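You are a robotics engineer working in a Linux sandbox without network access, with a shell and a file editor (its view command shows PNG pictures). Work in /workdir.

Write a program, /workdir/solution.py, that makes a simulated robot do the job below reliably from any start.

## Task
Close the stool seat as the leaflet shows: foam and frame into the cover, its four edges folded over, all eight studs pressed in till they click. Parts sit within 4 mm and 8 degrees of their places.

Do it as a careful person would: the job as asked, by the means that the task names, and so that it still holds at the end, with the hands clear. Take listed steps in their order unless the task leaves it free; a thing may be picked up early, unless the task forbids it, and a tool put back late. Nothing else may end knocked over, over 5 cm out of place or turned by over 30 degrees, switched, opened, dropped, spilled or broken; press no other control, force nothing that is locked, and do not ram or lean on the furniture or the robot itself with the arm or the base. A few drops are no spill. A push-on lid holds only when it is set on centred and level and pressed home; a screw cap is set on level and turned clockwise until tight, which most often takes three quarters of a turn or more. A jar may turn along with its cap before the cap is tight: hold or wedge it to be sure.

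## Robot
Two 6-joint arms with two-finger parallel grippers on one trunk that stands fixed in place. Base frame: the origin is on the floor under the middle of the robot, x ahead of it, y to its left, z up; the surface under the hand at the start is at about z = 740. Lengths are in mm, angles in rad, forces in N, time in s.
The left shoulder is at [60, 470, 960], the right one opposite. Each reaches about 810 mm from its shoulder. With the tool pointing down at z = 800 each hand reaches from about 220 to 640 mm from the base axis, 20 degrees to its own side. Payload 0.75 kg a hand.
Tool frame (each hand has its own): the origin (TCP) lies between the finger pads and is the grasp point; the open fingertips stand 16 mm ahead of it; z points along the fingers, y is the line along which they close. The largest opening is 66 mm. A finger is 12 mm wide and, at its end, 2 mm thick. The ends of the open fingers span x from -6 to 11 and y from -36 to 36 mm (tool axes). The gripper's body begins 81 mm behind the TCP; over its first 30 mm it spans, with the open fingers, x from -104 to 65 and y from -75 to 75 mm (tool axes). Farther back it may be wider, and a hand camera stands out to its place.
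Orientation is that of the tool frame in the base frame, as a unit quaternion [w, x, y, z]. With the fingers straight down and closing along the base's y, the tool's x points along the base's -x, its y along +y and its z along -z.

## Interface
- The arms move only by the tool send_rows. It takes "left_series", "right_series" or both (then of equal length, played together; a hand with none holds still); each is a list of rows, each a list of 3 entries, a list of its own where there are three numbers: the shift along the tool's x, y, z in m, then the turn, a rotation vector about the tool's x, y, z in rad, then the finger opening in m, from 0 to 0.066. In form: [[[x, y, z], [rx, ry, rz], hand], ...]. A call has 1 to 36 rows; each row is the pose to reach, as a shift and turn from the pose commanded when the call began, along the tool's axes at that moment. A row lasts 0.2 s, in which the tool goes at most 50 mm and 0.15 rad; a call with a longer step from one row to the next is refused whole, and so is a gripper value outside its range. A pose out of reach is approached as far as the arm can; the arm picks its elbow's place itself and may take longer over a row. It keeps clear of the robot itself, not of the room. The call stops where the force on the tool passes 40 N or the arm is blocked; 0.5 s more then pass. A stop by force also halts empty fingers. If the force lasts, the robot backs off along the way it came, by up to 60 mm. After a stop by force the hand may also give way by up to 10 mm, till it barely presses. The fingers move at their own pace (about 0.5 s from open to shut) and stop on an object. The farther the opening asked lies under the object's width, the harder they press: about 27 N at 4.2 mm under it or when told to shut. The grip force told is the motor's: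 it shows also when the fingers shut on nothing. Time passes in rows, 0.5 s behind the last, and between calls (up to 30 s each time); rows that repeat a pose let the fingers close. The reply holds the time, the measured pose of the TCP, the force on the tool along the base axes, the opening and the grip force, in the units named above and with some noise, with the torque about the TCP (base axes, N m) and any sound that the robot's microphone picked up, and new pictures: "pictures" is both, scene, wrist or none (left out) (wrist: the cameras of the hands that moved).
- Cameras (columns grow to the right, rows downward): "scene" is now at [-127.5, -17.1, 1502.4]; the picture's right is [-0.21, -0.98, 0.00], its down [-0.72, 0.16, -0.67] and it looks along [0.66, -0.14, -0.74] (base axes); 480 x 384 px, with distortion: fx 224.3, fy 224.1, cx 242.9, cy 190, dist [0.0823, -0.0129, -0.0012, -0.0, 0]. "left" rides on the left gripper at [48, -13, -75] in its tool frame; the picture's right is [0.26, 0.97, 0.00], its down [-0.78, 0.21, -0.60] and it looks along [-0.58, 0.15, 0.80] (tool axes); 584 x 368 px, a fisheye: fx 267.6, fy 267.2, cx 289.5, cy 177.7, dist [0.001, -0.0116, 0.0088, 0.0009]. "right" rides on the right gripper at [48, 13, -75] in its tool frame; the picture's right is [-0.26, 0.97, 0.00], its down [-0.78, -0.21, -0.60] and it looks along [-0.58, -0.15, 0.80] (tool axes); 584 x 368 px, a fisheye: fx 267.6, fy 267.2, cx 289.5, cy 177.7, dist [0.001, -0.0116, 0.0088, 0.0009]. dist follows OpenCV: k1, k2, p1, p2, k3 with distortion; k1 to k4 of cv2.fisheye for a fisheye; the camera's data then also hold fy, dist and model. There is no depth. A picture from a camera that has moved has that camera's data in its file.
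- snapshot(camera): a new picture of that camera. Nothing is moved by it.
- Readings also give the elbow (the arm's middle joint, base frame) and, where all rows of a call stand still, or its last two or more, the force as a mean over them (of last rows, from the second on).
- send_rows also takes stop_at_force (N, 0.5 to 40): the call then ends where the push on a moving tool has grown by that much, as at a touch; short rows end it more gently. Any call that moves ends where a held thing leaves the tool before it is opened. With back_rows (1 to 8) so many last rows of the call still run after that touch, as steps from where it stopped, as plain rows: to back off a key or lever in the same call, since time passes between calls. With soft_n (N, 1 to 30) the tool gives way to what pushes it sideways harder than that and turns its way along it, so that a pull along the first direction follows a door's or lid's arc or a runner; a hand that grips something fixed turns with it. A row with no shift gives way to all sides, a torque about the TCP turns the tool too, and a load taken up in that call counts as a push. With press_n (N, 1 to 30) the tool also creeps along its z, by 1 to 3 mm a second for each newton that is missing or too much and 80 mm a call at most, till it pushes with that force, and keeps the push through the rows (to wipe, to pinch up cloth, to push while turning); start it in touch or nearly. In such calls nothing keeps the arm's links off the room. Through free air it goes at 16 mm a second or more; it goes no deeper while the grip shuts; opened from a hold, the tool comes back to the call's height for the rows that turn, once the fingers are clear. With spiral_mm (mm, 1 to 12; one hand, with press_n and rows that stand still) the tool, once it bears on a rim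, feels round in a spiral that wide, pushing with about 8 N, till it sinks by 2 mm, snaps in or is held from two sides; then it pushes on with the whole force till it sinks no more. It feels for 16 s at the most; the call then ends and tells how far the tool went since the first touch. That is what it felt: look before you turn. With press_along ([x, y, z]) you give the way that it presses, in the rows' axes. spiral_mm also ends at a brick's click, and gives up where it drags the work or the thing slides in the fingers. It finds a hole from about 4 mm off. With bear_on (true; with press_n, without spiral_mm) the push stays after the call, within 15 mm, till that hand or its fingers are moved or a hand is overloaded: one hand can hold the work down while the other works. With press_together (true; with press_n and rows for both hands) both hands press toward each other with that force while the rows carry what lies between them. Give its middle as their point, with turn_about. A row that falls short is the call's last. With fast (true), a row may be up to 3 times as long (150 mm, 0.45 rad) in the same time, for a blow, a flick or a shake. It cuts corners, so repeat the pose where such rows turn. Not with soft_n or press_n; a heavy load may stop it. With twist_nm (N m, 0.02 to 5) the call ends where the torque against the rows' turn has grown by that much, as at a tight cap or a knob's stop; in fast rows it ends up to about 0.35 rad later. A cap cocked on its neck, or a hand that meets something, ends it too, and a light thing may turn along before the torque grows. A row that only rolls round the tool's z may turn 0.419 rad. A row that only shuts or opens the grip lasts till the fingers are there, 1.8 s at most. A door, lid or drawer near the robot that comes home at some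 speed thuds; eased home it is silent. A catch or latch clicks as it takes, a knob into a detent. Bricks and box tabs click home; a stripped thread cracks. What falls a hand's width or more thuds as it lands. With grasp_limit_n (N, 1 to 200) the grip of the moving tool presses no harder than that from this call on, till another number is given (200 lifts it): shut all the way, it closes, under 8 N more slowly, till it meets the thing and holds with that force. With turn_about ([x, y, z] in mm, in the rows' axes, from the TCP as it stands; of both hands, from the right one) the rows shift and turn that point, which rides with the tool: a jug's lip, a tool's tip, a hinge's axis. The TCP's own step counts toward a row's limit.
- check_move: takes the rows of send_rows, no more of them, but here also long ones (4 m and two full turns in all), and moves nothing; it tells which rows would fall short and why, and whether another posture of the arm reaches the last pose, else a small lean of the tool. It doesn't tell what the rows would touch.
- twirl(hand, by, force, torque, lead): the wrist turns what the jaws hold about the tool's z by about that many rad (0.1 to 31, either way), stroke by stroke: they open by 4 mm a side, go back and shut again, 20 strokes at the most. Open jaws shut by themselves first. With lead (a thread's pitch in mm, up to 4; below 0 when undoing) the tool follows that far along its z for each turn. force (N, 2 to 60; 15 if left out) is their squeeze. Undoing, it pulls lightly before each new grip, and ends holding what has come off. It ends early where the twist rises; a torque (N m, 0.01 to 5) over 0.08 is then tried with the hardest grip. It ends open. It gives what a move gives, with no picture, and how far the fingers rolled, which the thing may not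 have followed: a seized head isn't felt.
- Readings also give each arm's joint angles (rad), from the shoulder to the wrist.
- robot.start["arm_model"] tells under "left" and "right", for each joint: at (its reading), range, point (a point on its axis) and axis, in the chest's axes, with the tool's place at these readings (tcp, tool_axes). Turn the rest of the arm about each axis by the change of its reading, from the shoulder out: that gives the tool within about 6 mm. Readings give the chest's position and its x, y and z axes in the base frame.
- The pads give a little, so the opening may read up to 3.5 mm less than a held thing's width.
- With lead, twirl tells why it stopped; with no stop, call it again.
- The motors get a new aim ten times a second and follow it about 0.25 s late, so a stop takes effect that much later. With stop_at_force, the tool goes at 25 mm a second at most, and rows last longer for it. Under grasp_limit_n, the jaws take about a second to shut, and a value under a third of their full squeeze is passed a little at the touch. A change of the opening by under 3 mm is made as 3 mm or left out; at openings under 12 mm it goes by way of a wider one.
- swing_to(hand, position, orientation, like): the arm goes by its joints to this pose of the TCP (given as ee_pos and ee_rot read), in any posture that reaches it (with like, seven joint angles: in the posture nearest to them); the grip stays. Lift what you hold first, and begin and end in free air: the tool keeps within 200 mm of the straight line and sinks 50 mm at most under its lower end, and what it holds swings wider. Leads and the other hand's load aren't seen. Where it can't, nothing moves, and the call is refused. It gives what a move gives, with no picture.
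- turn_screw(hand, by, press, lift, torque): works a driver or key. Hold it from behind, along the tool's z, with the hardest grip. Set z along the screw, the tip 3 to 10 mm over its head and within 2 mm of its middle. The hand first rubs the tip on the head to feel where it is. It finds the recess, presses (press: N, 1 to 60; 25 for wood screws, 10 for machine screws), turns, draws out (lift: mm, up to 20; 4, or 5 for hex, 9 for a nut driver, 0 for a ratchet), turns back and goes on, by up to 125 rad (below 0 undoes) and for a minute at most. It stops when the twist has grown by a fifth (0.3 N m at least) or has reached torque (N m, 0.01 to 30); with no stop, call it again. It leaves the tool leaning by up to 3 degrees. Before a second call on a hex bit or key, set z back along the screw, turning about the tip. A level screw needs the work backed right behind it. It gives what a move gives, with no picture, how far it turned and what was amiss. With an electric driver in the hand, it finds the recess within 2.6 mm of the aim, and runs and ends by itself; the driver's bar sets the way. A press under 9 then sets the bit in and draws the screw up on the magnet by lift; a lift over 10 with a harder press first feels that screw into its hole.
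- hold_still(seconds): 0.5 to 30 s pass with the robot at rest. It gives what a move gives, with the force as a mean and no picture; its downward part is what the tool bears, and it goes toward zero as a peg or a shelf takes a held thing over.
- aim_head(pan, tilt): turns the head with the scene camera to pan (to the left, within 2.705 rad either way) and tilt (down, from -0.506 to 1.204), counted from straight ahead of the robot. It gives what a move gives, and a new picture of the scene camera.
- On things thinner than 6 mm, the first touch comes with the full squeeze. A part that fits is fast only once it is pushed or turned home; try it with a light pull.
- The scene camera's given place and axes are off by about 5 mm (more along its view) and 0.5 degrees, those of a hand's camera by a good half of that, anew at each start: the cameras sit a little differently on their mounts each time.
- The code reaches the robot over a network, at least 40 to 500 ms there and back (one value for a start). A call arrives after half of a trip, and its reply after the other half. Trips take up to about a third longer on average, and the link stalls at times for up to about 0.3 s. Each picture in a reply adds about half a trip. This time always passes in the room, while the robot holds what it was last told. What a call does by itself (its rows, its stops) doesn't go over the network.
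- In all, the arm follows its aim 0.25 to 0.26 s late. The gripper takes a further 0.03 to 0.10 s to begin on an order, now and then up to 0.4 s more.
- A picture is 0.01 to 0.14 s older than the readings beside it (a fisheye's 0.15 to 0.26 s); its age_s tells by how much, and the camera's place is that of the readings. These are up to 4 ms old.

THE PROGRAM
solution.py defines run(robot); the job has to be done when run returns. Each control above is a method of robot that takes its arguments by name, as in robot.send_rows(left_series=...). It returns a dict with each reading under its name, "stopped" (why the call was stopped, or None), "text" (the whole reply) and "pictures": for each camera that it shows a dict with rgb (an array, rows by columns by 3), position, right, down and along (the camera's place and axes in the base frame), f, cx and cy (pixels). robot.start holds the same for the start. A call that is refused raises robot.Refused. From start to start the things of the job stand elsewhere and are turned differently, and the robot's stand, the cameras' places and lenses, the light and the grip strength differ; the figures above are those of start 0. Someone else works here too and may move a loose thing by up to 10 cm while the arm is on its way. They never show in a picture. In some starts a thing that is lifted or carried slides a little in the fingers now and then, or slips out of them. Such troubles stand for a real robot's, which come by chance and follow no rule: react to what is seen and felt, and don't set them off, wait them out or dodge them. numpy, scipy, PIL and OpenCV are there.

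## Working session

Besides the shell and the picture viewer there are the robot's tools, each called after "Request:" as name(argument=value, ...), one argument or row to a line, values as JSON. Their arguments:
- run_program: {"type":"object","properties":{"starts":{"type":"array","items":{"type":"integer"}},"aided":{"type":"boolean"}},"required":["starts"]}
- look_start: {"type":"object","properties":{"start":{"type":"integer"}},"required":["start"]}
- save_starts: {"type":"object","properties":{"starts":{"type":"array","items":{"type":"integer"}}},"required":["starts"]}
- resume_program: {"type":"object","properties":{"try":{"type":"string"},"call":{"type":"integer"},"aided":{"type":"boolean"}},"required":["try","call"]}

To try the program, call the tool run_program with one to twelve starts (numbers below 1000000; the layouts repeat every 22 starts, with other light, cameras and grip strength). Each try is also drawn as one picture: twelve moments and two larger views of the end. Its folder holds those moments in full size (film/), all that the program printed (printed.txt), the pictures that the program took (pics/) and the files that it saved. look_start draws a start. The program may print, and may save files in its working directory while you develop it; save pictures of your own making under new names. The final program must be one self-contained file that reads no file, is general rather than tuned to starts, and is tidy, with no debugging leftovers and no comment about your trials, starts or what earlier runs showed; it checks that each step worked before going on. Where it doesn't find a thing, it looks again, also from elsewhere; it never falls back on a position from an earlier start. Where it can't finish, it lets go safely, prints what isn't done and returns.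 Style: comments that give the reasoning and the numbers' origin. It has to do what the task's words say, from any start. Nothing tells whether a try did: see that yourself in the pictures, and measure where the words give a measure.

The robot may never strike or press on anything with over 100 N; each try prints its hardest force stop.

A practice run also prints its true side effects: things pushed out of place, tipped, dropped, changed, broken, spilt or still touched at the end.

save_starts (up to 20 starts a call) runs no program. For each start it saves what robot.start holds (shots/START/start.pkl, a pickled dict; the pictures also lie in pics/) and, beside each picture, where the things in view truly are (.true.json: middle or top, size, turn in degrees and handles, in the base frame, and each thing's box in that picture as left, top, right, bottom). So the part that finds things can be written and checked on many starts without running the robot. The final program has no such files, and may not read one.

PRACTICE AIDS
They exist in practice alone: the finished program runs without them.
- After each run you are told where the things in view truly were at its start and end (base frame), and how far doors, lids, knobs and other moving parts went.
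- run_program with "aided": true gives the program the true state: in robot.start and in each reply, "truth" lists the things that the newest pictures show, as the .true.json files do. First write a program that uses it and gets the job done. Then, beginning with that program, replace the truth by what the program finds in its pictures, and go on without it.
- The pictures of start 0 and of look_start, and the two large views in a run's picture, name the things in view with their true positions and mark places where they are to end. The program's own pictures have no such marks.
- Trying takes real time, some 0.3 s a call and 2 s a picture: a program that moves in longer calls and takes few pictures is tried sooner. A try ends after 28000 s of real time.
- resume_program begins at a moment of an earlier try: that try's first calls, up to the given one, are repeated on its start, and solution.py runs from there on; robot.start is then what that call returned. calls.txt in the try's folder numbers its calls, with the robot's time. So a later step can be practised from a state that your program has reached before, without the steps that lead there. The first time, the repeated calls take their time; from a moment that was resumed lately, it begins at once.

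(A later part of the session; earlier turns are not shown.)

Request:
run_program(
  starts=[3],
  aided=true,
)

```text
start 3: the program ran to its end; ended at 34 s after 24 calls; force stops 0; side effects: wseat foam is still touched; picture: runs/003_start3/film.png
truly, at the start (base frame, mm): sewn seat cover middle [394.0, -57.0, 764.0], turned -101.0 degrees; cored foam cushion middle [360.0, 262.0, 760.0], turned -4.0 degrees; webbed stool frame middle [344.0, -415.0, 750.0], turned -2.0 degrees; seat stud middle [689.0, 220.0, 754.0], turned -39.0 degrees; seat stud middle [613.0, 215.0, 754.0], turned -160.0 degrees; seat stud middle [614.0, 292.0, 754.0], turned -133.0 degrees; seat stud middle [554.0, 158.0, 754.0], turned -42.0 degrees; seat stud middle [692.0, -342.0, 754.0], turned 0.0 degrees; seat stud middle [621.0, -356.0, 754.0], turned -108.0 degrees; seat stud middle [606.0, -290.0, 754.0], turned -31.0 degrees; right cover edge middle [365.0, -215.0, 790.0], turned to 132.0 degrees (shut 0.0, open 140.0); notched rail middle [418.0, 785.0, 764.0], turned -90.0 degrees; front cover edge middle [251.0, -30.0, 790.0], turned to 132.0 degrees (shut 0.0, open 140.0); back cover edge middle [537.0, -84.0, 790.0], turned to 132.0 degrees (shut 0.0, open 140.0); long cleat middle [353.0, 872.0, 746.0], turned -90.0 degrees; stud block middle [546.0, -360.0, 752.0], turned -90.0 degrees
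truly, at the end (base frame, mm): sewn seat cover middle [394.0, -57.0, 764.0], turned -101.0 degrees; cored foam cushion middle [376.0, 249.0, 758.0], turned 0.0 degrees; webbed stool frame middle [344.0, -415.0, 750.0], turned -2.0 degrees; seat stud middle [614.0, 292.0, 754.0], turned -133.0 degrees; seat stud middle [554.0, 158.0, 754.0], turned -42.0 degrees; seat stud middle [692.0, -342.0, 754.0], turned 0.0 degrees; seat stud middle [621.0, -356.0, 754.0], turned -108.0 degrees; seat stud middle [606.0, -290.0, 754.0], turned -31.0 degrees; left cover edge middle [424.0, 101.0, 790.0], turned to 132.0 degrees (shut 0.0, open 140.0); stud block middle [546.0, 300.0, 752.0], turned -90.0 degrees; back cover edge middle [537.0, -84.0, 790.0], turned to 132.0 degrees (shut 0.0, open 140.0); right cover edge middle [365.0, -215.0, 790.0], turned to 132.0 degrees (shut 0.0, open 140.0); leaflet middle [729.0, -29.0, 873.0], turned -94.0 degrees; front cover edge middle [251.0, -30.0, 790.0], turned to 132.0 degrees (shut 0.0, open 140.0); stud block middle [546.0, -360.0, 752.0], turned -90.0 degrees
truly, parts that move: right cover edge turns from 0 (shut) to 140 (open) degrees: 132 at the start, 132 to 132 on the way, 132 at the end; front cover edge turns from 0 (shut) to 140 (open) degrees: 132 at the start, 132 to 132 on the way, 132 at the end; back cover edge turns from 0 (shut) to 140 (open) degrees: 132 at the start, 132 to 132 on the way, 132 at the end; left cover edge turns from 0 (shut) to 140 (open) degrees: 132 at the start, 132 to 132 on the way, 132 at the end
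[5.6, 2.4, 1.0]
right_mean force: [6.35, 2.44, 0.67]
right_wrist_torque: [-0.02, 0.05, 0.01]
right_finger_gap: 66.0
right_grasp_force: 0.0
right_joint angles: [0.284, -0.318, 0.0, 2.126, 0.0, 1.358, 0.279]
right_elbow: [24.0, -480.1, 1264.0]
left joints allow a turn about the tool's z of: [3.84, -2.094]
chest position: [0.2, 0.0, 959.9]
chest axes: [[1.0, 0.0, 0.0], [0.0, 1.0, 0.0], [0.0, 0.0, 1.0]]
head pan, tilt: [-0.171, 1.009]
SWING left [520, 190, 800] [ 0.25   0.25   0.933 -0.067]
time_s: 32.2
left_ee_pos: [512.3, 191.8, 795.7]
left_ee_rot: [0.24, 0.249, 0.936, -0.065]
left_force: [-12.1, 5.5, 8.6]
left_wrist_torque: [-0.09, 0.5, -0.2]
left_finger_gap: 66.0
left_grasp_force: 0.0
left_joint angles: [0.557, 0.59, 0.0, 1.737, -0.047, 0.314, 0.079]
left_elbow: [244.0, 355.9, 1176.0]
right_ee_pos: [299.5, -399.9, 993.6]
right_ee_rot: [-0.011, -0.002, 1.0, -0.004]
right_force: [5.4, 2.2, 1.1]
right_wrist_torque: [-0.06, 0.05, 0.05]
right_finger_gap: 66.0
right_grasp_force: 0.1
right_joint angles: [0.284, -0.318, 0.0, 2.126, 0.0, 1.358, 0.279]
right_elbow: [24.0, -480.1, 1264.0]
chest position: [0.1, 0.0, 959.9]
chest axes: [[1.0, 0.0, 0.0001], [0.0, 1.0, 0.0], [-0.0001, 0.0, 1.0]]
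head pan, tilt: [-0.171, 1.009]
['stopped', 'text', 'time_s', 'left_ee_pos', 'left_ee_rot', 'left_force', 'left_wrist_torque', 'left_finger_gap', 'left_grasp_force', 'left_joint angles', 'left_elbow', 'right_ee_pos', 'right_ee_rot', 'right_force', 'right_wrist_torque', 'right_finger_gap', 'right_grasp_force', 'right_joint angles', 'right_elbow', 'chest position', 'chest axes', 'head pan, tilt', 'truth', 'pictures']
time_s: 33.4
left_ee_pos: [513.5, 191.8, 793.9]
left_ee_rot: [0.24, 0.249, 0.936, -0.065]
left_force: [-10.4, 4.8, 4.8]
left_mean force: [-10.08, 5.44, 5.05]
left_wrist_torque: [0.08, 0.28, -0.01]
left_finger_gap: 66.0
left_grasp_force: 0.1
left_joint angles: [0.555, 0.597, 0.0, 1.731, -0.047, 0.312, 0.079]
left_elbow: [245.0, 355.1, 1175.0]
right_ee_pos: [299.4, -400.0, 993.6]
right_ee_rot: [-0.011, -0.002, 1.0, -0.004]
right_force: [4.9, 1.8, -0.4]
right_mean force: [5.23, 2.14, 0.1]
right_wrist_torque: [-0.02, 0.03, 0.04]
right_finger_gap: 66.0
right_grasp_force: 0.1
right_joint angles: [0.284, -0.319, 0.0, 2.126, 0.0, 1.358, 0.279]
right_elbow: [24.0, -480.1, 1264.0]
left joints allow a turn about the tool's z of: [3.142, -2.967]
chest position: [0.2, 0.0, 959.9]
chest axes: [[1.0, 0.0, 0.0001], [0.0, 1.0, 0.0], [-0.0001, 0.0, 1.0]]
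head pan, tilt: [-0.171, 1.009]
```

```bash
cd /workdir; ls runs/003_start3 runs/003_start3/pics | head -80; head -c 2500 runs/003_start3/printed.txt; cat runs/003_start3/calls.txt | head; cat > dev/sheet.py <<'E'
import sys
from PIL import Image, ImageDraw
def sheet(files,out,cols=3,scale=1.0):
    ims=[Image.open(f).convert('RGB') for f in files]
    w=int(max(i.width for i in ims)*scale);h=int(max(i.height for i in ims)*scale)
    W=Image.new('RGB',(w*min(cols,len(ims)),h*((len(ims)+cols-1)//cols)))
    for k,i in enumerate(ims):
        if scale!=1: i=i.resize((int(i.width*scale),int(i.height*scale)),Image.LANCZOS)
        ImageDraw.Draw(i).text((3,3),files[k].split('/')[-1],fill=(255,255,0))
        W.paste(i,(w*(k%cols),h*(k//cols)))
    W.save(out)
if __name__=='__main__':
    sheet(sys.argv[4:],sys.argv[1],int(sys.argv[2]),float(sys.argv[3]))
E
```

```text
runs/003_start3:
calls.txt
film
film.png
log.pkl
pics
printed.txt
solution.py

runs/003_start3/pics:
000_left.json
000_left.png
000_right.json
000_right.png
000_scene.json
000_scene.png
002_right.json
002_right.png
002_scene.json
002_scene.png
004_right.json
004_right.png
004_scene.json
004_scene.png
006_right.json
006_right.png
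006_scene.json
006_scene.png
008_right.json
008_right.png
008_scene.json
008_scene.png
010_right.json
010_right.png
010_scene.json
010_scene.png
012_right.json
012_right.png
012_scene.json
012_scene.png
014_right.json
014_right.png
014_scene.json
014_scene.png
016_right.json
016_right.png
016_scene.json
016_scene.png
018_right.json
018_right.png
018_scene.json
018_scene.png
020_left.json
020_left.png
020_scene.json
020_scene.png
022_left.json
022_left.png
022_scene.json
022_scene.png
024_left.json
024_left.png
024_scene.json
024_scene.png
SWING right [560, -120, 950] [ 0.298 -0.124  0.946  0.039]
time_s: 1.6
left_ee_pos: [373.5, 654.3, 1038.5]
left_ee_rot: [-0.015, 0.0, 1.0, -0.011]
left_force: [1.8, 0.7, 2.0]
left_wrist_torque: [-0.02, 0.1, 0.02]
left_finger_gap: 66.0
left_grasp_force: 0.1
left_joint angles: [-0.534, 0.04, 0.0, 1.595, 0.002, 1.543, -0.534]
left_elbow: [121.0, 506.0, 1257.0]
right_ee_pos: [554.9, -121.9, 940.0]
right_ee_rot: [0.287, -0.123, 0.949, 0.035]
right_force: [-9.5, -9.1, -0.5]
right_wrist_torque: [-0.08, 0.2, -0.09]
right_finger_gap: 66.0
right_grasp_force: 0.1
right_joint angles: [0.691, 0.572, 0.0, 1.246, -0.332, 0.81, 0.6]
right_elbow: [224.0, -335.0, 1180.0]
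chest position: [0.2, 0.0, 959.9]
chest axes: [[1.0, 0.0, 0.0], [0.0, 1.0, 0.0], [0.0, 0.0, 1.0]]
head pan, tilt: [-0.171, 1.009]
['stopped', 'text', 'time_s', 'left_ee_pos', 'left_ee_rot', 'left_force', 'left_wrist_torque', 'left_finger_gap', 'left_grasp_force', 'left_joint angles', 'left_elbow', 'right_ee_pos', 'right_ee_rot', 'right_force', 'right_wrist_torque', 'right_finger_gap', 'right_grasp_force', 'right_joint angles', 'right_elbow', 'chest position', 'chest axes', 'head pan, tilt', 'truth', 'pictures']
time_s: 2.8
left_ee_pos: [373.4, 654.3, 1038.4]
left_ee_rot: [-0.015, 0.0, 1.0, -0.011]
left_force: [1.4, -0.1, 1.5]
left_mean force: [2.21, 0.69, 1.37]
left_wrist_torque: [0.05, 0.12, 0.05]
left_finger_gap: 66.0
left_grasp_force: 0.0
left_joint angles: [-0.534, 0.04, 0.0, 1.595, 0.002, 1.543, -0.534]
left_elbow: [121.0, 506.0, 1257.0]
right_ee_pos: [555.7, -121.6, 940.0]
right_ee_rot: [0.288, -0.123, 0.949, 0.036]
right_force: [-10.0, -7.6, 0.1]
right_mean force: [-10.15, -7.91, -0.42]
right_wrist_torque: [-0.11, 0.21, -0.11]
right_finger_gap: 66.0
right_grasp_force: 0.1
right_joint angles: [0.689, 0.572, 0.0, 1.246, -0.332, 0.808, 0.6]
right_elbow: [224.0, -335.0, 1180.0]
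right joints allow a turn about the tool's z of: [2.443, -3.665]
chest position: [0.2, 0.0, 959.9]
chest axes: [[1.0, 0.0, 0.0], [0.0, 1.0, 0.0], [0.0, 0.0, 1.0]]
head pan, tilt: [-0.171, 1.009]
SWING right [600, -140,1 1.6 s swing_to
2 2.8 s send_rows
3 3.9 s swing_to
4 5.1 s send_rows
5 6.2 s swing_to
6 7.4 s send_rows
7 8.7 s swing_to
8 9.8 s send_rows
9 11.7 s swing_to
10 12.9 s send_rows
```

```bash
cd /workdir; python3 dev/sheet.py view/a.png 3 1.0 runs/003_start3/pics/0{02,04,06,08,10,12,14,16}_right.png runs/003_start3/pics/0{20,22,24}_left.png; python3 -c "
from PIL import Image
im=Image.open('runs/003_start3/pics/002_right.png').rotate(180).resize((584*3,368*3),Image.LANCZOS); im.save('view/b.png')"
```

```text
(no output)
```

View /workdir/view/a.png

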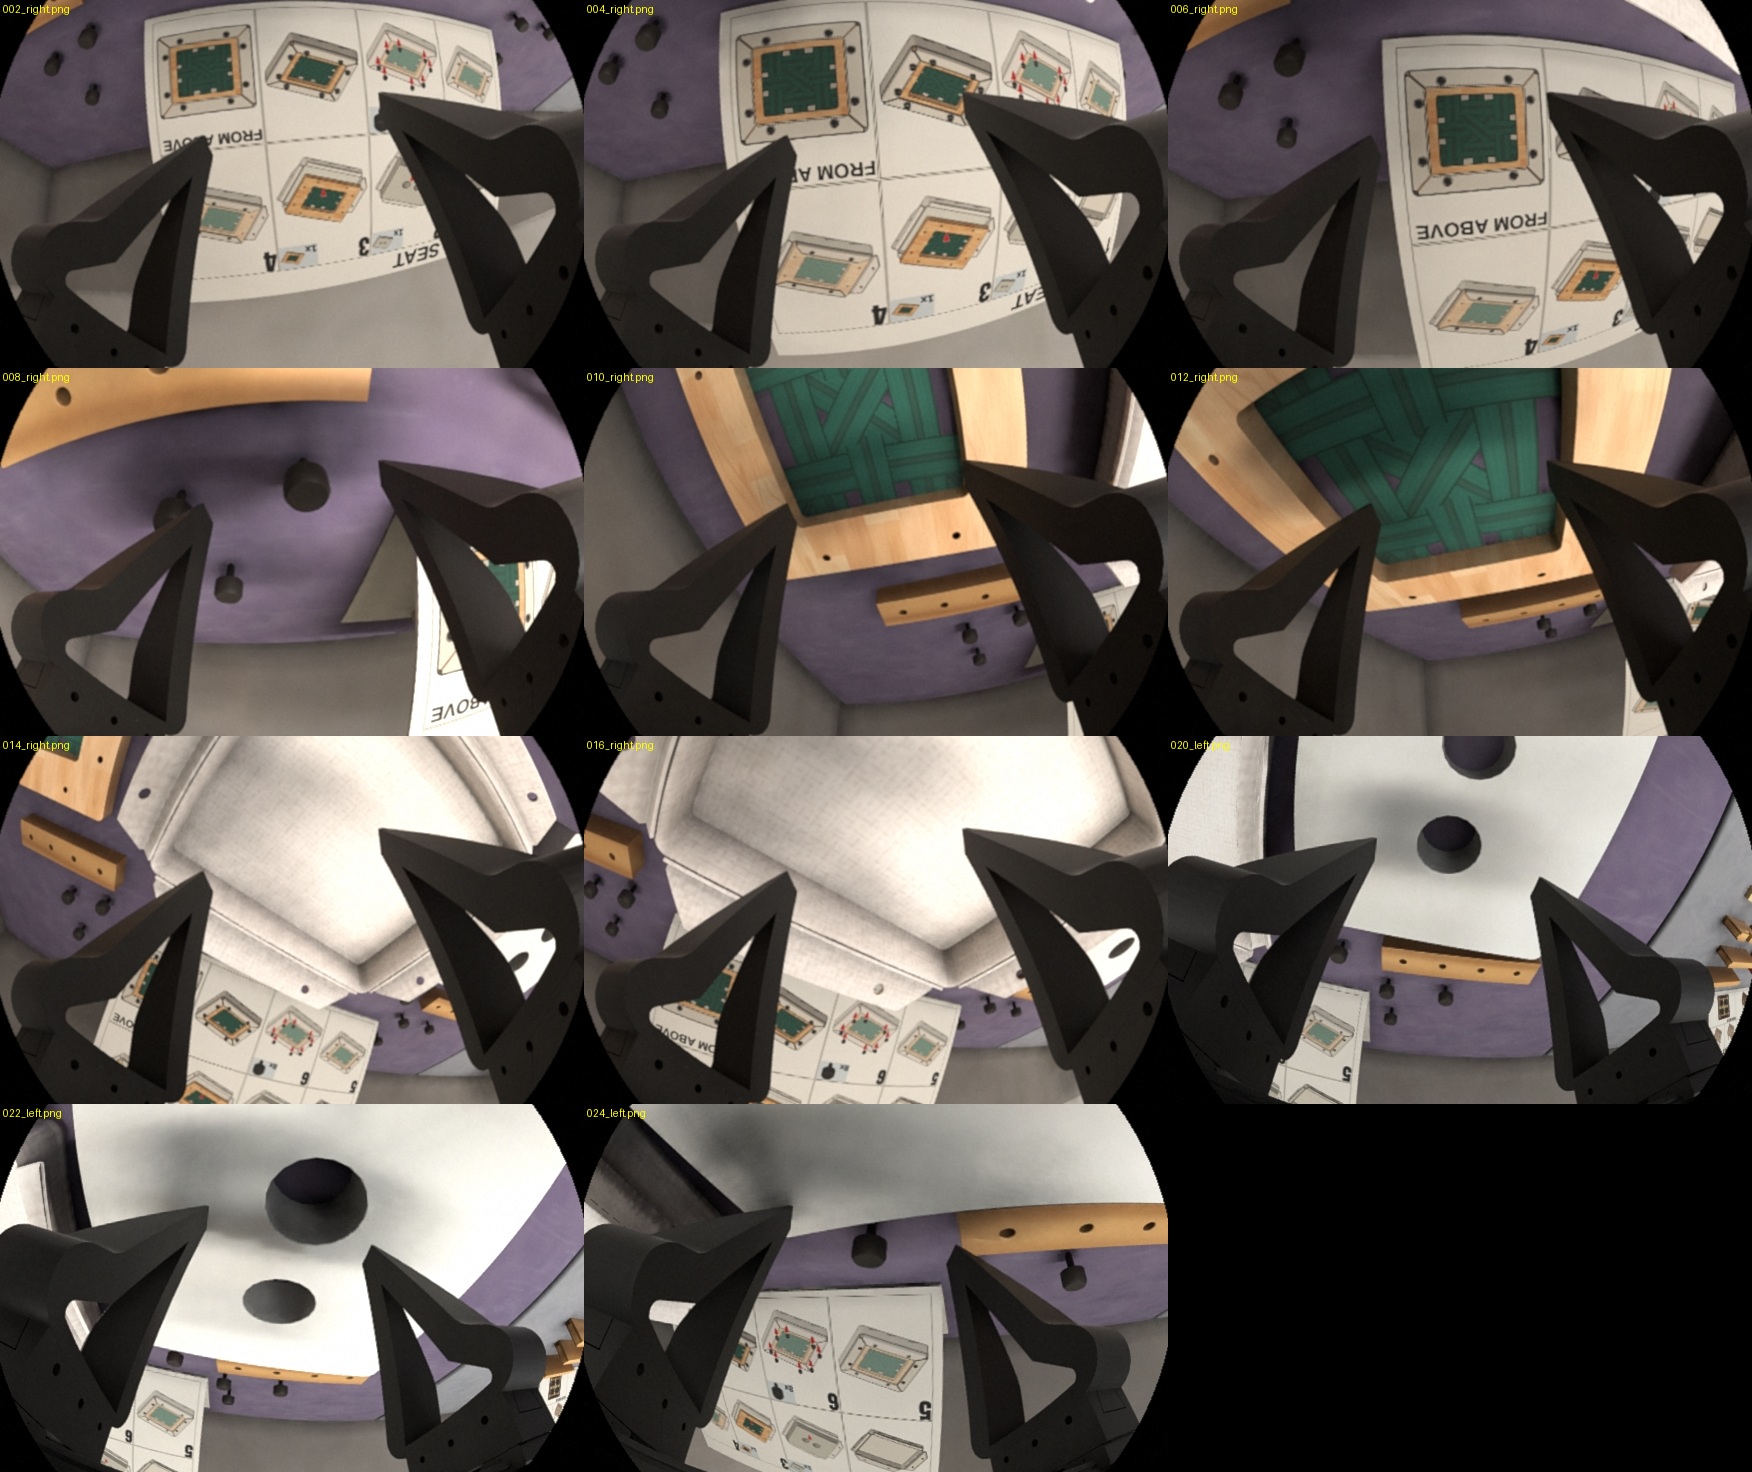

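```bash
cd /workdir; python3 -c "
from PIL import Image
def c(f,box,s): 
    im=Image.open('runs/003_start3/pics/'+f).crop(box).rotate(180); return im.resize((int(im.width*s),int(im.height*s)),Image.BICUBIC)
a=c('004_right.png',(170,170,440,345),4)
b=c('024_left.png',(150,185,370,368),4)
d=c('006_right.png',(220,50,400,360),3)
W=Image.new('RGB',(1640,1440)); W.paste(a,(0,0)); W.paste(b,(0,705)); W.paste(d,(1090,0)); W.save('view/a.png')"
```

```text
(no output)
```

View /workdir/view/a.png

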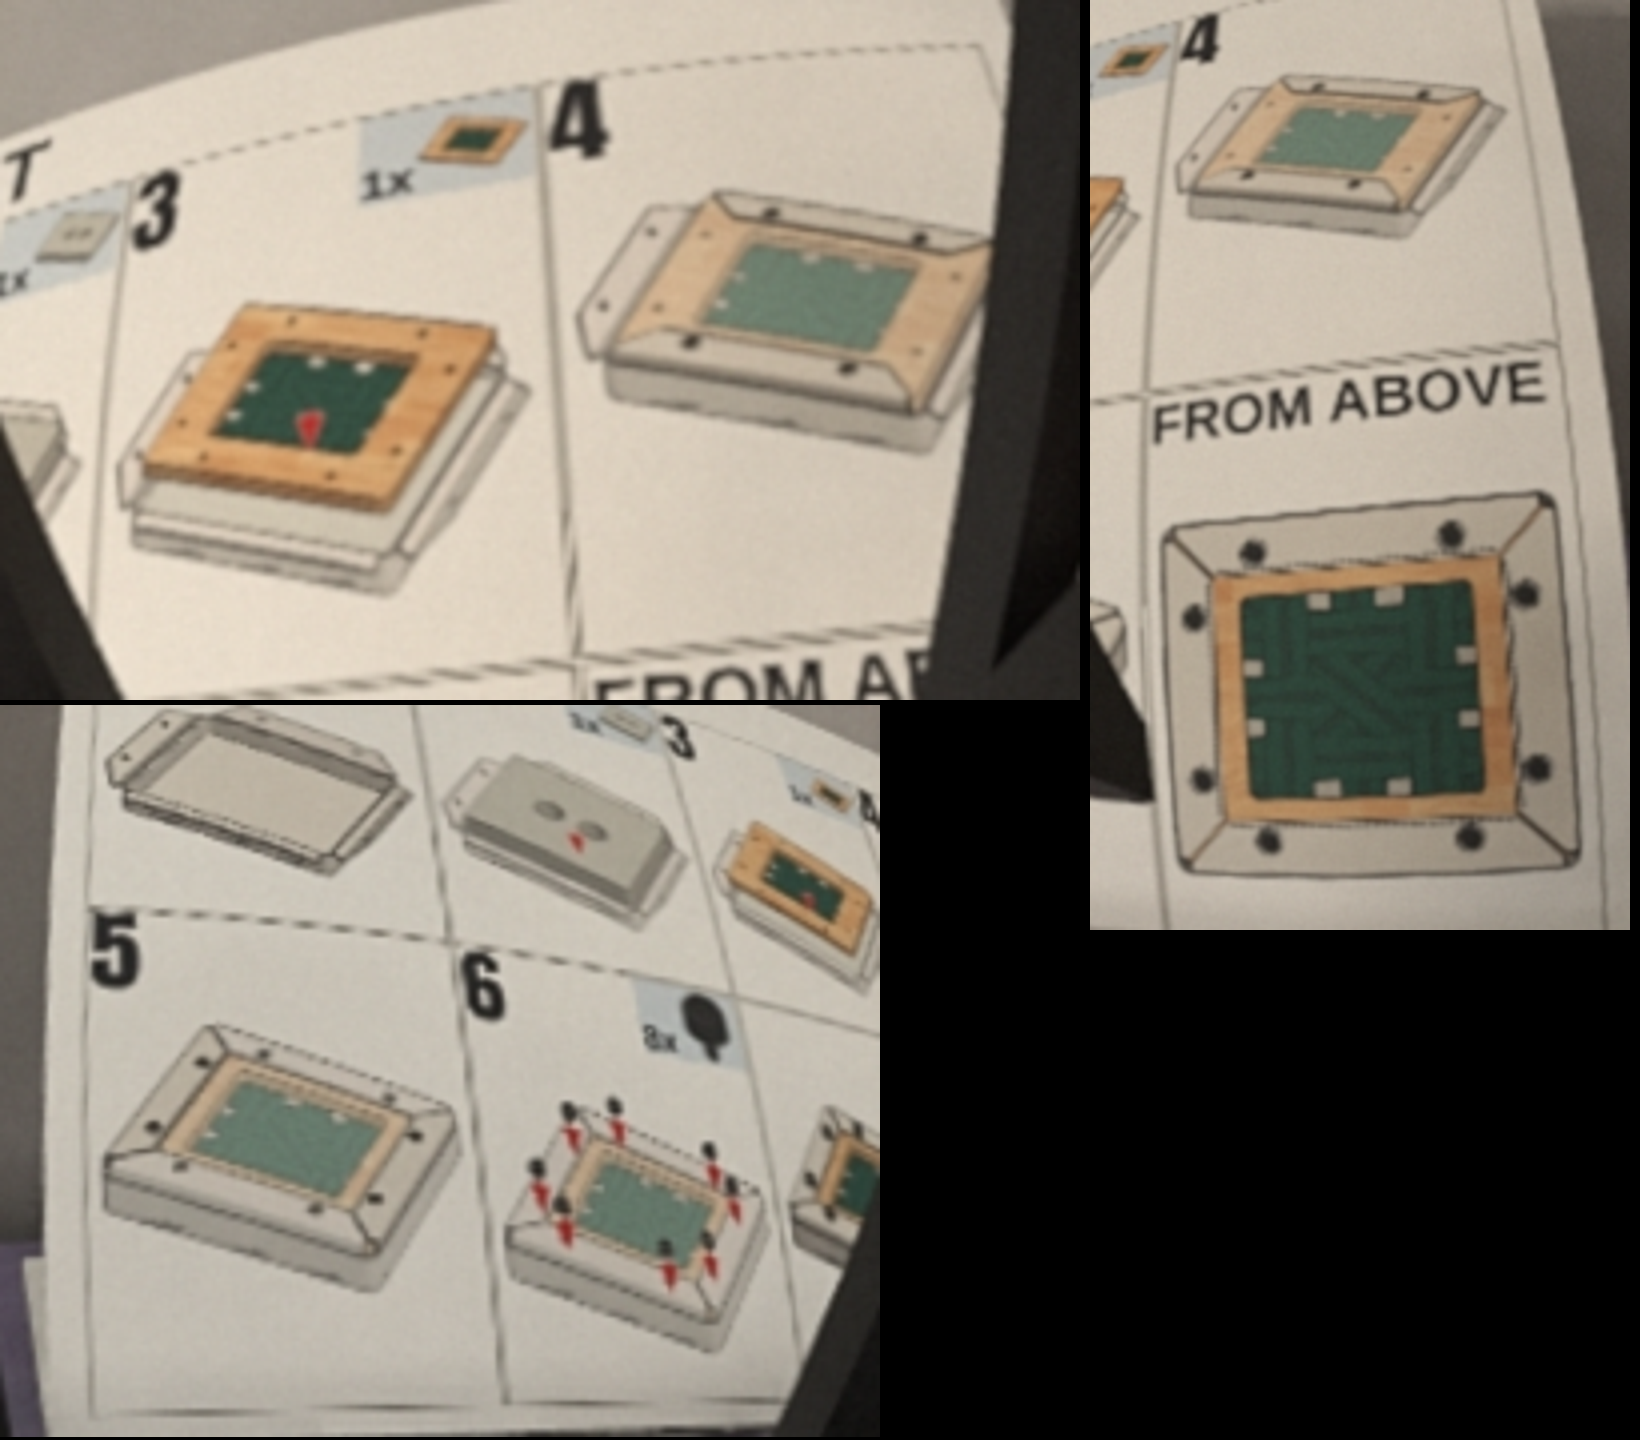

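View /workdir/runs/003_start3/film.png

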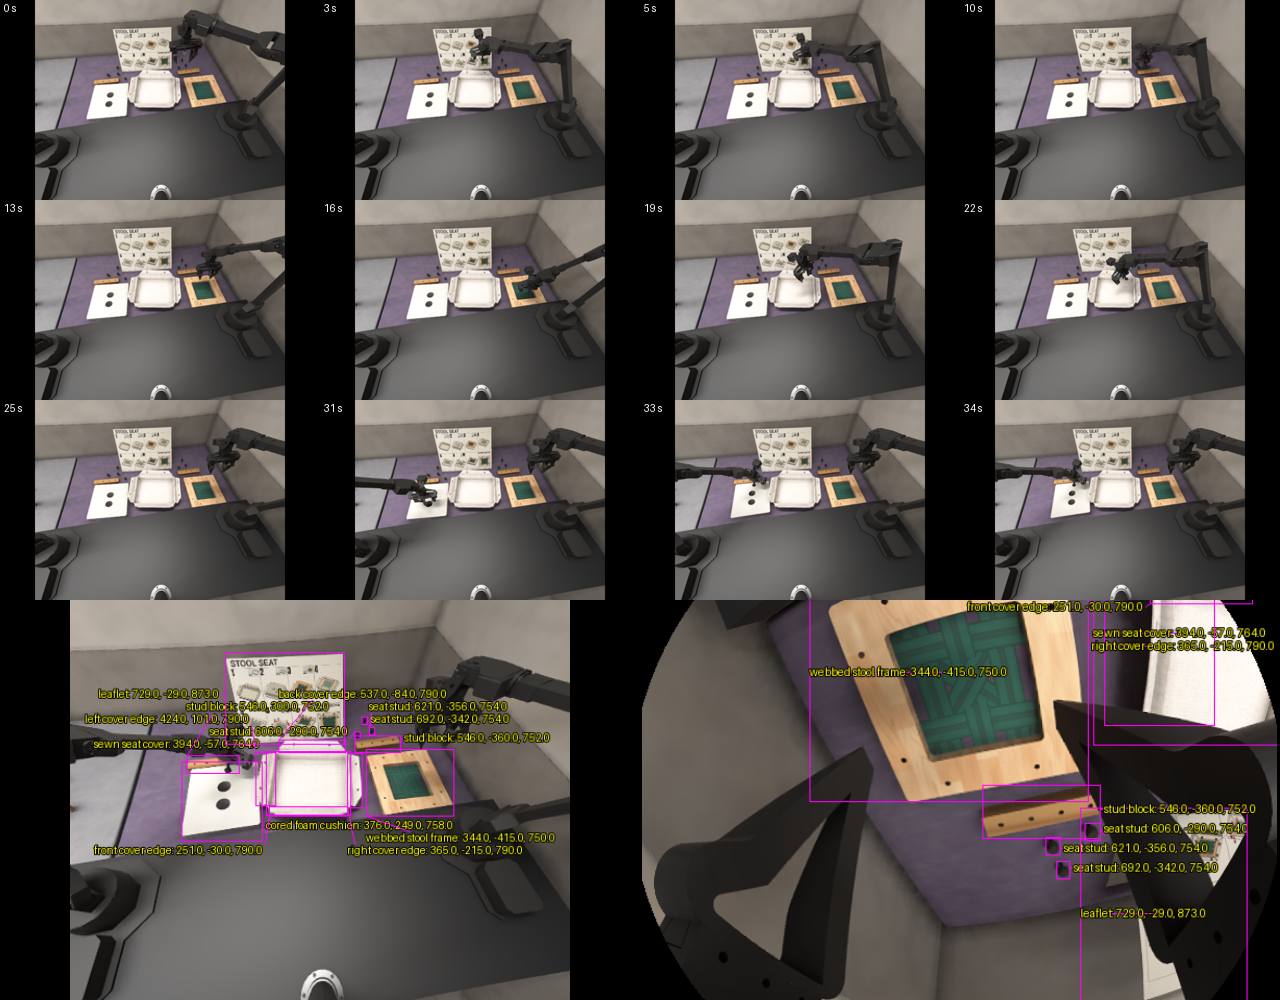

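```bash
cd /workdir; ls -la runs/003_start3/film
```

```text
total 2184
drwxr-xr-x 2 agent agent   4096 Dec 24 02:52 .
drwxr-xr-x 4 agent agent   4096 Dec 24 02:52 ..
-rw-r--r-- 1 agent agent 187963 Jan  1  1970 00_0s.png
-rw-r--r-- 1 agent agent 181921 Jan  1  1970 01_3s.png
-rw-r--r-- 1 agent agent 181533 Jan  1  1970 02_5s.png
-rw-r--r-- 1 agent agent 181579 Jan  1  1970 03_10s.png
-rw-r--r-- 1 agent agent 183317 Jan  1  1970 04_13s.png
-rw-r--r-- 1 agent agent 181997 Jan  1  1970 05_16s.png
-rw-r--r-- 1 agent agent 181712 Jan  1  1970 06_19s.png
-rw-r--r-- 1 agent agent 181232 Jan  1  1970 07_22s.png
-rw-r--r-- 1 agent agent 184280 Jan  1  1970 08_25s.png
-rw-r--r-- 1 agent agent 187268 Jan  1  1970 09_31s.png
-rw-r--r-- 1 agent agent 187678 Jan  1  1970 10_33s.png
-rw-r--r-- 1 agent agent 187764 Jan  1  1970 11_34s.png
```

```bash
cd /workdir; cat > dev/core.py <<'E'
import numpy as np, pickle, json, cv2
from scipy.spatial.transform import Rotation as Rot
def quat(R):
    x,y,z,w=Rot.from_matrix(R).as_quat(); return [float(w),float(x),float(y),float(z)]
def mat(q): return Rot.from_quat([q[1],q[2],q[3],q[0]]).as_matrix()
def Rz(a): c,s=np.cos(a),np.sin(a); return np.array([[c,-s,0],[s,c,0],[0,0,1.]])
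def Ry(a): c,s=np.cos(a),np.sin(a); return np.array([[c,0,s],[0,1.,0],[-s,0,c]])
def Rx(a): c,s=np.cos(a),np.sin(a); return np.array([[1.,0,0],[0,c,-s],[0,s,c]])
def rv(v): return Rot.from_rotvec(v).as_matrix()
def lg(R): return Rot.from_matrix(R).as_rotvec()
DOWN=np.diag([-1.,1,-1])
def ori(yaw=0,tilt=0,tdir=None):
    if tdir is None: tdir=yaw
    a=np.radians(tdir)
    return rv(np.array([np.sin(a),-np.cos(a),0])*np.radians(tilt))@Rz(np.radians(yaw))@DOWN
SIDE={'right':1,'left':-1}
def shoulder(h): return np.array([60,-470*SIDE[h],960.])
L1=np.hypot(300,60);A1=np.arctan2(60,300);L2=300;L3=199.7
def q6(r,h): q=r[h+'_joint angles']; return np.array(q)[[0,1,3,4,5,6]]
def fk(h,q):
    s=SIDE[h]; R=Rz(s*q[0]); p=shoulder(h)+R@Ry(q[1]+A1)@[0,0,L1]
    R=R@Ry(q[1]+q[2]); p=p+R[:,2]*L2
    R=R@Rz(s*q[3])@Ry(q[4])@Rz(s*q[5]); return p+R[:,2]*L3,R
def ik(h,p,R):
    s=SIDE[h]; w=np.asarray(p,float)-R[:,2]*L3-shoulder(h)
    th=np.arctan2(w[1],w[0]); r=np.hypot(w[0],w[1]); d=np.hypot(r,w[2])
    if d>L1+L2-0.5: return None
    g=np.arctan2(r,w[2]); a=g-np.arccos((L1*L1+d*d-L2*L2)/(2*L1*d)); b=g+np.arccos((L2*L2+d*d-L1*L1)/(2*L2*d))
    M=(Rz(th)@Ry(b)).T@R
    return np.array([s*th,a-A1,b-a+A1,s*np.arctan2(M[1,2],M[0,2]),np.arccos(M[2,2]),s*np.arctan2(M[2,1],-M[2,0])])
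class Cam:
    def __init__(s,d):
        s.p=np.array(d['position'],float); R=np.array([d['right'],d['down'],d['along']],float).T
        u,_,v=np.linalg.svd(R); s.R=u@v
        s.f=np.array([d['f'],d['fy']]); s.c=np.array([d['cx'],d['cy']]); s.k=np.array(d['dist'],float); s.fish=d['model']=='fisheye'
        s.rgb=d.get('rgb')
    def projc(s,X):
        k=s.k
        if s.fish:
            r=np.hypot(X[...,0],X[...,1])+1e-9; t=np.arctan2(r,X[...,2]); t2=t*t
            m=t*(1+t2*(k[0]+t2*(k[1]+t2*(k[2]+t2*k[3]))))/r
            return X[...,:2]*m[...,None]*s.f+s.c
        x=X[...,0]/X[...,2];y=X[...,1]/X[...,2];r2=x*x+y*y
        m=1+r2*(k[0]+r2*(k[1]+r2*k[4]))
        return np.stack([x*m+2*k[2]*x*y+k[3]*(r2+2*x*x),y*m+k[2]*(r2+2*y*y)+2*k[3]*x*y],-1)*s.f+s.c
    def proj(s,X): return s.projc((np.asarray(X,float)-s.p)@s.R)
    def rayc(s,uv):
        uv=np.asarray(uv,float); m=(uv-s.c)/s.f; k=s.k
        if s.fish:
            td=np.linalg.norm(m,axis=-1)+1e-12; t=td.copy()
            for _ in range(8):
                t2=t*t; t=td/(1+t2*(k[0]+t2*(k[1]+t2*(k[2]+t2*k[3]))))
            return np.concatenate([m*(np.sin(t)/td)[...,None],np.cos(t)[...,None]],-1)
        x=m.copy()
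        for _ in range(15):
            X=np.concatenate([x,np.ones_like(x[...,:1])],-1); x=x+(uv-s.projc(X))/s.f*0.8
        X=np.concatenate([x,np.ones_like(x[...,:1])],-1); return X/np.linalg.norm(X,axis=-1,keepdims=True)
    def ray(s,uv): return s.rayc(uv)@s.R.T
    def onz(s,uv,z):
        d=s.ray(uv); return s.p+d*((z-s.p[2])/d[...,2])[...,None]
def loadcam(path):
    d=json.load(open(path.replace('.png','.json'))); d['rgb']=cv2.imread(path)[...,::-1].copy(); return Cam(d)
def topview(cam,z,x0,x1,y0,y1,res):
    xs=np.arange(x1,x0,-res);ys=np.arange(y1,y0,-res)
    X,Y=np.meshgrid(xs,ys,indexing='ij'); uv=cam.proj(np.stack([X,Y,0*X+z],-1)).astype(np.float32)
    return cv2.remap(cam.rgb,uv[...,0],uv[...,1],cv2.INTER_CUBIC)
def save(n,im): cv2.imwrite(n,np.ascontiguousarray(im[...,::-1]) if im.ndim==3 else im)
E
cat > dev/t1.py <<'E'
import sys; sys.path.insert(0,'/workdir/dev')
from core import *
np.set_printoptions(precision=3,suppress=True,linewidth=150)
log=pickle.load(open('runs/003_start3/log.pkl','rb'))
for r in log:
    h='right' if 'right' in r['pictures'] else 'left'
    q=q6(r,h); p,R=fk(h,q); R2=mat(r[h+'_ee_rot']); c=Cam(r['pictures'][h])
    print(h,p-r[h+'_ee_pos'],np.degrees(lg(R.T@R2)),ik(h,p,R)-q, R2.T@(c.p-r[h+'_ee_pos']), np.degrees(lg(R2.T@c.R)))
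for s in range(20):
    r=pickle.load(open(f'shots/{s}/start.pkl','rb'))
    for h in ['right']:
        R2=mat(r[h+'_ee_rot']); c=Cam(r['pictures'][h]); m=r['arm_model'][h]
        print(s,R2.T@(c.p-r[h+'_ee_pos']), np.degrees(lg(R2.T@c.R)),c.f,c.c,m['point'][1],fk(h,q6(r,h))[0]-r[h+'_ee_pos'],Cam(r['pictures']['scene']).f)
E
python3 dev/t1.py
```

```text
right [ 0.52  -0.644  0.264] [-0.081 -0.022 -0.062] [0. 0. 0. 0. 0. 0.] [ 48.084  11.731 -74.13 ] [-25.716 -33.485 100.86 ]
right [ 0.431  0.064 -0.624] [-0.083 -0.037  0.144] [ 0.  0.  0. -0. -0.  0.] [ 48.118  11.812 -73.853] [-25.659 -33.508 100.824]
right [-0.18   0.662 -0.682] [0.069 0.011 0.066] [ 0. -0.  0.  0.  0.  0.] [ 48.17   11.678 -73.887] [-25.811 -33.466 100.827]
right [ 0.274 -0.29   0.24 ] [-0.022  0.008  0.007] [ 0.  0.  0. -0. -0.  0.] [ 48.237  11.807 -74.275] [-25.74  -33.433 100.818]
right [ 0.39  -0.02   0.138] [0.014 0.013 0.057] [ 0.  0.  0.  0.  0. -0.] [ 47.773  12.032 -74.255] [-25.819 -33.38  100.878]
right [0.041 0.285 0.088] [-0.05  -0.155 -0.   ] [ 0. -0.  0.  0.  0. -0.] [ 47.807  11.958 -74.272] [-25.652 -33.421 100.876]
right [ 0.164 -0.01  -0.677] [ 0.061 -0.164 -0.09 ] [ 0. -0.  0. -0. -0.  0.] [ 48.375  11.544 -74.268] [-25.698 -33.399 100.921]
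right [ 0.44  -0.146 -0.336] [-0.055 -0.042  0.058] [ 0.  0. -0.  0.  0. -0.] [ 48.565  11.881 -74.369] [-25.779 -33.461 100.783]
right [0.483 0.217 0.539] [ 0.067 -0.082  0.173] [-0.  0. -0.  0.  0. -0.] [ 47.301  11.687 -74.472] [-25.805 -33.283 100.84 ]
left [ 0.691 -0.23   0.154] [-0.075 -0.056 -0.115] [ 0.  0.  0. -0.  0. -0.] [ 48.527 -12.943 -75.489] [-31.09  -23.974  72.51 ]
left [ 0.041 -0.633  0.366] [-0.129  0.002 -0.076] [ 0.  0.  0. -0. -0.  0.] [ 48.574 -12.646 -75.825] [-31.181 -24.066  72.506]
left [ 0.475  0.121 -0.641] [-0.015 -0.028  0.174] [-0.  0.  0.  0.  0. -0.] [ 47.862 -13.016 -75.343] [-31.218 -24.042  72.441]
0 [ 48.59   13.847 -74.293] [-25.547 -33.192 100.858] [267.6 267.2] [289.5 177.7] [60.0, -470.0, 0.0] [-0.234  0.884 -0.313] [224.3 224.1]
1 [ 47.567  13.5   -74.132] [-25.716 -33.417 100.871] [267.6 267.2] [289.5 177.7] [60.0, -470.0, 0.0] [0.567 0.002 0.189] [177.7 177.5]
2 [ 47.496  12.204 -74.322] [-25.637 -33.322 100.752] [267.6 267.2] [289.5 177.7] [60.0, -470.0, 0.0] [ 0.407  0.667 -0.207] [172.2 172. ]
3 [ 47.422  12.148 -74.291] [-25.717 -33.33  100.881] [267.6 267.2] [289.5 177.7] [60.0, -470.0, 0.0] [ 0.303  0.592 -0.417] [230.9 230.7]
4 [ 48.918  12.646 -74.187] [-25.556 -33.492 100.814] [267.6 267.2] [289.5 177.7] [60.0, -470.0, 0.0] [ 0.436  0.216 -0.28 ] [191.5 191.3]
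5 [ 49.045  12.249 -74.184] [-25.628 -33.503 100.852] [267.6 267.2] [289.5 177.7] [60.0, -470.0, 0.0] [0.392 0.01  0.383] [192.7 192.5]
6 [ 47.371  12.645 -74.349] [-25.721 -33.171 100.709] [267.6 267.2] [289.5 177.7] [60.0, -470.0, 0.0] [ 0.631 -0.266  0.207] [199.7 199.5]
7 [ 49.195  11.605 -74.204] [-25.699 -33.175 100.728] [267.6 267.2] [289.5 177.7] [60.0, -470.0, 0.0] [0.257 0.542 0.009] [243.6 243.3]
8 [ 48.07   13.548 -74.5  ] [-25.558 -33.41  100.774] [267.6 267.2] [289.5 177.7] [60.0, -470.0, 0.0] [ 0.251  0.161 -0.076] [198.4 198.2]
9 [ 47.993  13.807 -74.031] [-25.695 -33.282 100.802] [267.6 267.2] [289.5 177.7] [60.0, -470.0, 0.0] [ 0.278  0.215 -0.287] [215.6 215.4]
10 [ 49.168  13.003 -74.215] [-25.625 -33.412 100.817] [267.6 267.2] [289.5 177.7] [60.0, -470.0, 0.0] [0.373 0.836 0.132] [196.3 196.1]
11 [ 49.17   12.498 -74.109] [-25.755 -33.328 100.73 ] [267.6 267.2] [289.5 177.7] [60.0, -470.0, 0.0] [ 0.229  0.121 -0.345] [183.5 183.3]
12 [ 47.673  11.849 -74.282] [-25.729 -33.3   100.937] [267.6 267.2] [289.5 177.7] [60.0, -470.0, 0.0] [0.3   0.429 0.164] [211.4 211.2]
13 [ 48.77   12.45  -74.288] [-25.623 -33.42  100.766] [267.6 267.2] [289.5 177.7] [60.0, -470.0, 0.0] [ 0.546  0.023 -0.246] [170.5 170.3]
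14 [ 49.023  12.301 -74.508] [-25.73  -33.201 100.927] [267.6 267.2] [289.5 177.7] [60.0, -470.0, 0.0] [0.297 0.261 0.077] [178.  177.8]
15 [ 48.896  13.353 -74.393] [-25.55  -33.33  100.738] [267.6 267.2] [289.5 177.7] [60.0, -470.0, 0.0] [0.631 0.365 0.79 ] [205.  204.8]
16 [ 47.596  12.104 -74.321] [-25.701 -33.321 100.707] [267.6 267.2] [289.5 177.7] [60.0, -470.0, 0.0] [ 0.292  0.204 -0.148] [190.6 190.4]
17 [ 47.096  13.653 -74.309] [-25.682 -33.259 100.795] [267.6 267.2] [289.5 177.7] [60.0, -470.0, 0.0] [0.259 0.204 0.478] [192.2 192. ]
18 [ 48.796  11.804 -74.409] [-25.787 -33.475 100.781] [267.6 267.2] [289.5 177.7] [60.0, -470.0, 0.0] [ 0.176  0.511 -0.226] [195.1 194.9]
19 [ 48.097  11.703 -74.514] [-25.736 -33.313 100.856] [267.6 267.2] [289.5 177.7] [60.0, -470.0, 0.0] [ 0.188  0.728 -0.011] [216.3 216.1]
```

```bash
cd /workdir; cat > solution.py <<'E'
import sys; sys.path.insert(0,'/workdir/dev')
from core import *
LIM=np.array([[-3.05,3.05],[-1.81,1.22],[0.035,3.1],[-3.05,3.05],[-1.83,2.19],[-3.05,3.05]])
def run(robot):
    log=[]
    T={t['name']:t for t in robot.start['truth']}
    def sw(h,p,R,cam=None):
        q=ik(h,p,R)
        try:
            r=robot.swing_to(hand=h,position=[float(v) for v in p],orientation=quat(R),like=[float(v) for v in np.insert(q,2,0)])
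        except robot.Refused as e:
            print('refused',p,e); return
        r=robot.hold_still(seconds=0.5)
        r=robot.snapshot(camera=cam or h)
        r['cmd']=(h,np.array(p,float),R)
        log.append(r)
        print(h,np.round(p),np.round(np.array(r[h+'_ee_pos'])-p,1),np.round(np.degrees(q6(r,h)-q),2),r[h+'_force'])
    robot.send_rows(left_series=[[[0,0,0],[0,0,0],0.0]],right_series=[[[0,0,0],[0,0,0],0.0]])
    rng=np.random.default_rng(1)
    sw('left',[300,400,1050],ori(0,0))
    for h,name,n in (('right','webbed stool frame',30),('left','cored foam cushion',20)):
        c=np.array(T[name]['centre'])
        k=0
        while k<n:
            yaw=rng.uniform(-150,150); tilt=rng.uniform(0,40); td=rng.uniform(-180,180)
            R=ori(yaw,tilt,td)
            d=R@np.array([-0.25,0,0.97]); 
            if d[2]>-0.75: continue
            cam=c-d*rng.uniform(230,330); p=cam-R@[48,13*SIDE[h],-75]
            q=ik(h,p,R)
            if q is None or (q<LIM[:,0]+.1).any() or (q>LIM[:,1]-.1).any() or q[2]<0.5: continue
            if p[2]<900 or (p-R[:,2]*100)[0]<280 or abs(p[1])>540 or abs(q[3])>1.2: continue
            sw(h,p,R); k+=1
        sw(h,[300,-400*SIDE[h],1050],ori(0,0))
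    robot.aim_head(pan=0.0,tilt=0.2)
    r=robot.send_rows(right_series=[[[0,0,0],[0,0,0],0.066]])
    for roll in (0,90,180,270):
        R=np.array([[1,0,0],[0,0,1],[0,-1,0.]])@Rz(np.radians(roll))
        sw('right',[170,70,1330],R,'scene')
    pickle.dump(log,open('log.pkl','wb'))
E
```

```text
(no output)
```

Request:
run_program(
  starts=[3],
  aided=true,
)

```text
start 3: the program crashed; ended at 4 s after 4 calls; force stops 0; side effects: none; picture: runs/004_start3/film.png
truly, at the start (base frame, mm): sewn seat cover middle [394.0, -57.0, 764.0], turned -101.0 degrees; cored foam cushion middle [360.0, 262.0, 760.0], turned -4.0 degrees; webbed stool frame middle [344.0, -415.0, 750.0], turned -2.0 degrees; seat stud middle [689.0, 220.0, 754.0], turned -39.0 degrees; seat stud middle [613.0, 215.0, 754.0], turned -160.0 degrees; seat stud middle [614.0, 292.0, 754.0], turned -133.0 degrees; seat stud middle [554.0, 158.0, 754.0], turned -42.0 degrees; seat stud middle [692.0, -342.0, 754.0], turned 0.0 degrees; seat stud middle [621.0, -356.0, 754.0], turned -108.0 degrees; seat stud middle [606.0, -290.0, 754.0], turned -31.0 degrees; right cover edge middle [365.0, -215.0, 790.0], turned to 132.0 degrees (shut 0.0, open 140.0); notched rail middle [418.0, 785.0, 764.0], turned -90.0 degrees; front cover edge middle [251.0, -30.0, 790.0], turned to 132.0 degrees (shut 0.0, open 140.0); back cover edge middle [537.0, -84.0, 790.0], turned to 132.0 degrees (shut 0.0, open 140.0); long cleat middle [353.0, 872.0, 746.0], turned -90.0 degrees; stud block middle [546.0, -360.0, 752.0], turned -90.0 degrees
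truly, at the end (base frame, mm): sewn seat cover middle [394.0, -57.0, 764.0], turned -101.0 degrees; cored foam cushion middle [360.0, 262.0, 760.0], turned -4.0 degrees; webbed stool frame middle [344.0, -415.0, 750.0], turned -2.0 degrees; seat stud middle [689.0, 220.0, 754.0], turned -39.0 degrees; seat stud middle [613.0, 215.0, 754.0], turned -160.0 degrees; seat stud middle [614.0, 292.0, 754.0], turned -133.0 degrees; seat stud middle [554.0, 158.0, 754.0], turned -42.0 degrees; seat stud middle [692.0, -342.0, 754.0], turned 0.0 degrees; seat stud middle [621.0, -356.0, 754.0], turned -108.0 degrees; seat stud middle [606.0, -290.0, 754.0], turned -31.0 degrees; right cover edge middle [365.0, -215.0, 790.0], turned to 132.0 degrees (shut 0.0, open 140.0); front cover edge middle [251.0, -30.0, 790.0], turned to 132.0 degrees (shut 0.0, open 140.0); back cover edge middle [537.0, -84.0, 790.0], turned to 132.0 degrees (shut 0.0, open 140.0); stud block middle [546.0, -360.0, 752.0], turned -90.0 degrees; stud block middle [546.0, 300.0, 752.0], turned -90.0 degrees; left cover edge middle [424.0, 101.0, 790.0], turned to 132.0 degrees (shut 0.0, open 140.0)
truly, parts that move: right cover edge turns from 0 (shut) to 140 (open) degrees: 132 at the start, 132 to 132 on the way, 132 at the end; front cover edge turns from 0 (shut) to 140 (open) degrees: 132 at the start, 132 to 132 on the way, 132 at the end; back cover edge turns from 0 (shut) to 140 (open) degrees: 132 at the start, 132 to 132 on the way, 132 at the end; left cover edge turns from 0 (shut) to 140 (open) degrees: 132 at the start, 132 to 132 on the way, 132 at the end
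Traceback (most recent call last):
  File "solution.py", line 20, in run
    sw('left',[300,400,1050],ori(0,0))
    ~~^^^^^^^^^^^^^^^^^^^^^^^^^^^^^^^^
  File "solution.py", line 17, in sw
    print(h,np.round(p),np.round(np.array(r[h+'_ee_pos'])-p,1),np.round(np.degrees(q6(r,h)-q),2),r[h+'_force'])
                                          ~^^^^^^^^^^^^^
KeyError: 'left_ee_pos'
```

```bash
cd /workdir; ls runs; cat runs/004*/printed.txt | cut -c1-150
```

```text
002_start1
003_start3
004_start3
Traceback (most recent call last):
  File "solution.py", line 20, in run
    sw('left',[300,400,1050],ori(0,0))
    ~~^^^^^^^^^^^^^^^^^^^^^^^^^^^^^^^^
  File "solution.py", line 17, in sw
    print(h,np.round(p),np.round(np.array(r[h+'_ee_pos'])-p,1),np.round(np.degrees(q6(r,h)-q),2),r[h+'_force'])
                                          ~^^^^^^^^^^^^^
KeyError: 'left_ee_pos'
```

```bash
cd /workdir; python3 - <<'E'
s=open('solution.py').read()
s=s.replace("        r=robot.snapshot(camera=cam or h)\n","        r2=robot.snapshot(camera=cam or h); r['pictures']=r2['pictures']; r['truth']=r2.get('truth')\n")
open('solution.py','w').write(s)
E
```

```text
(no output)
```

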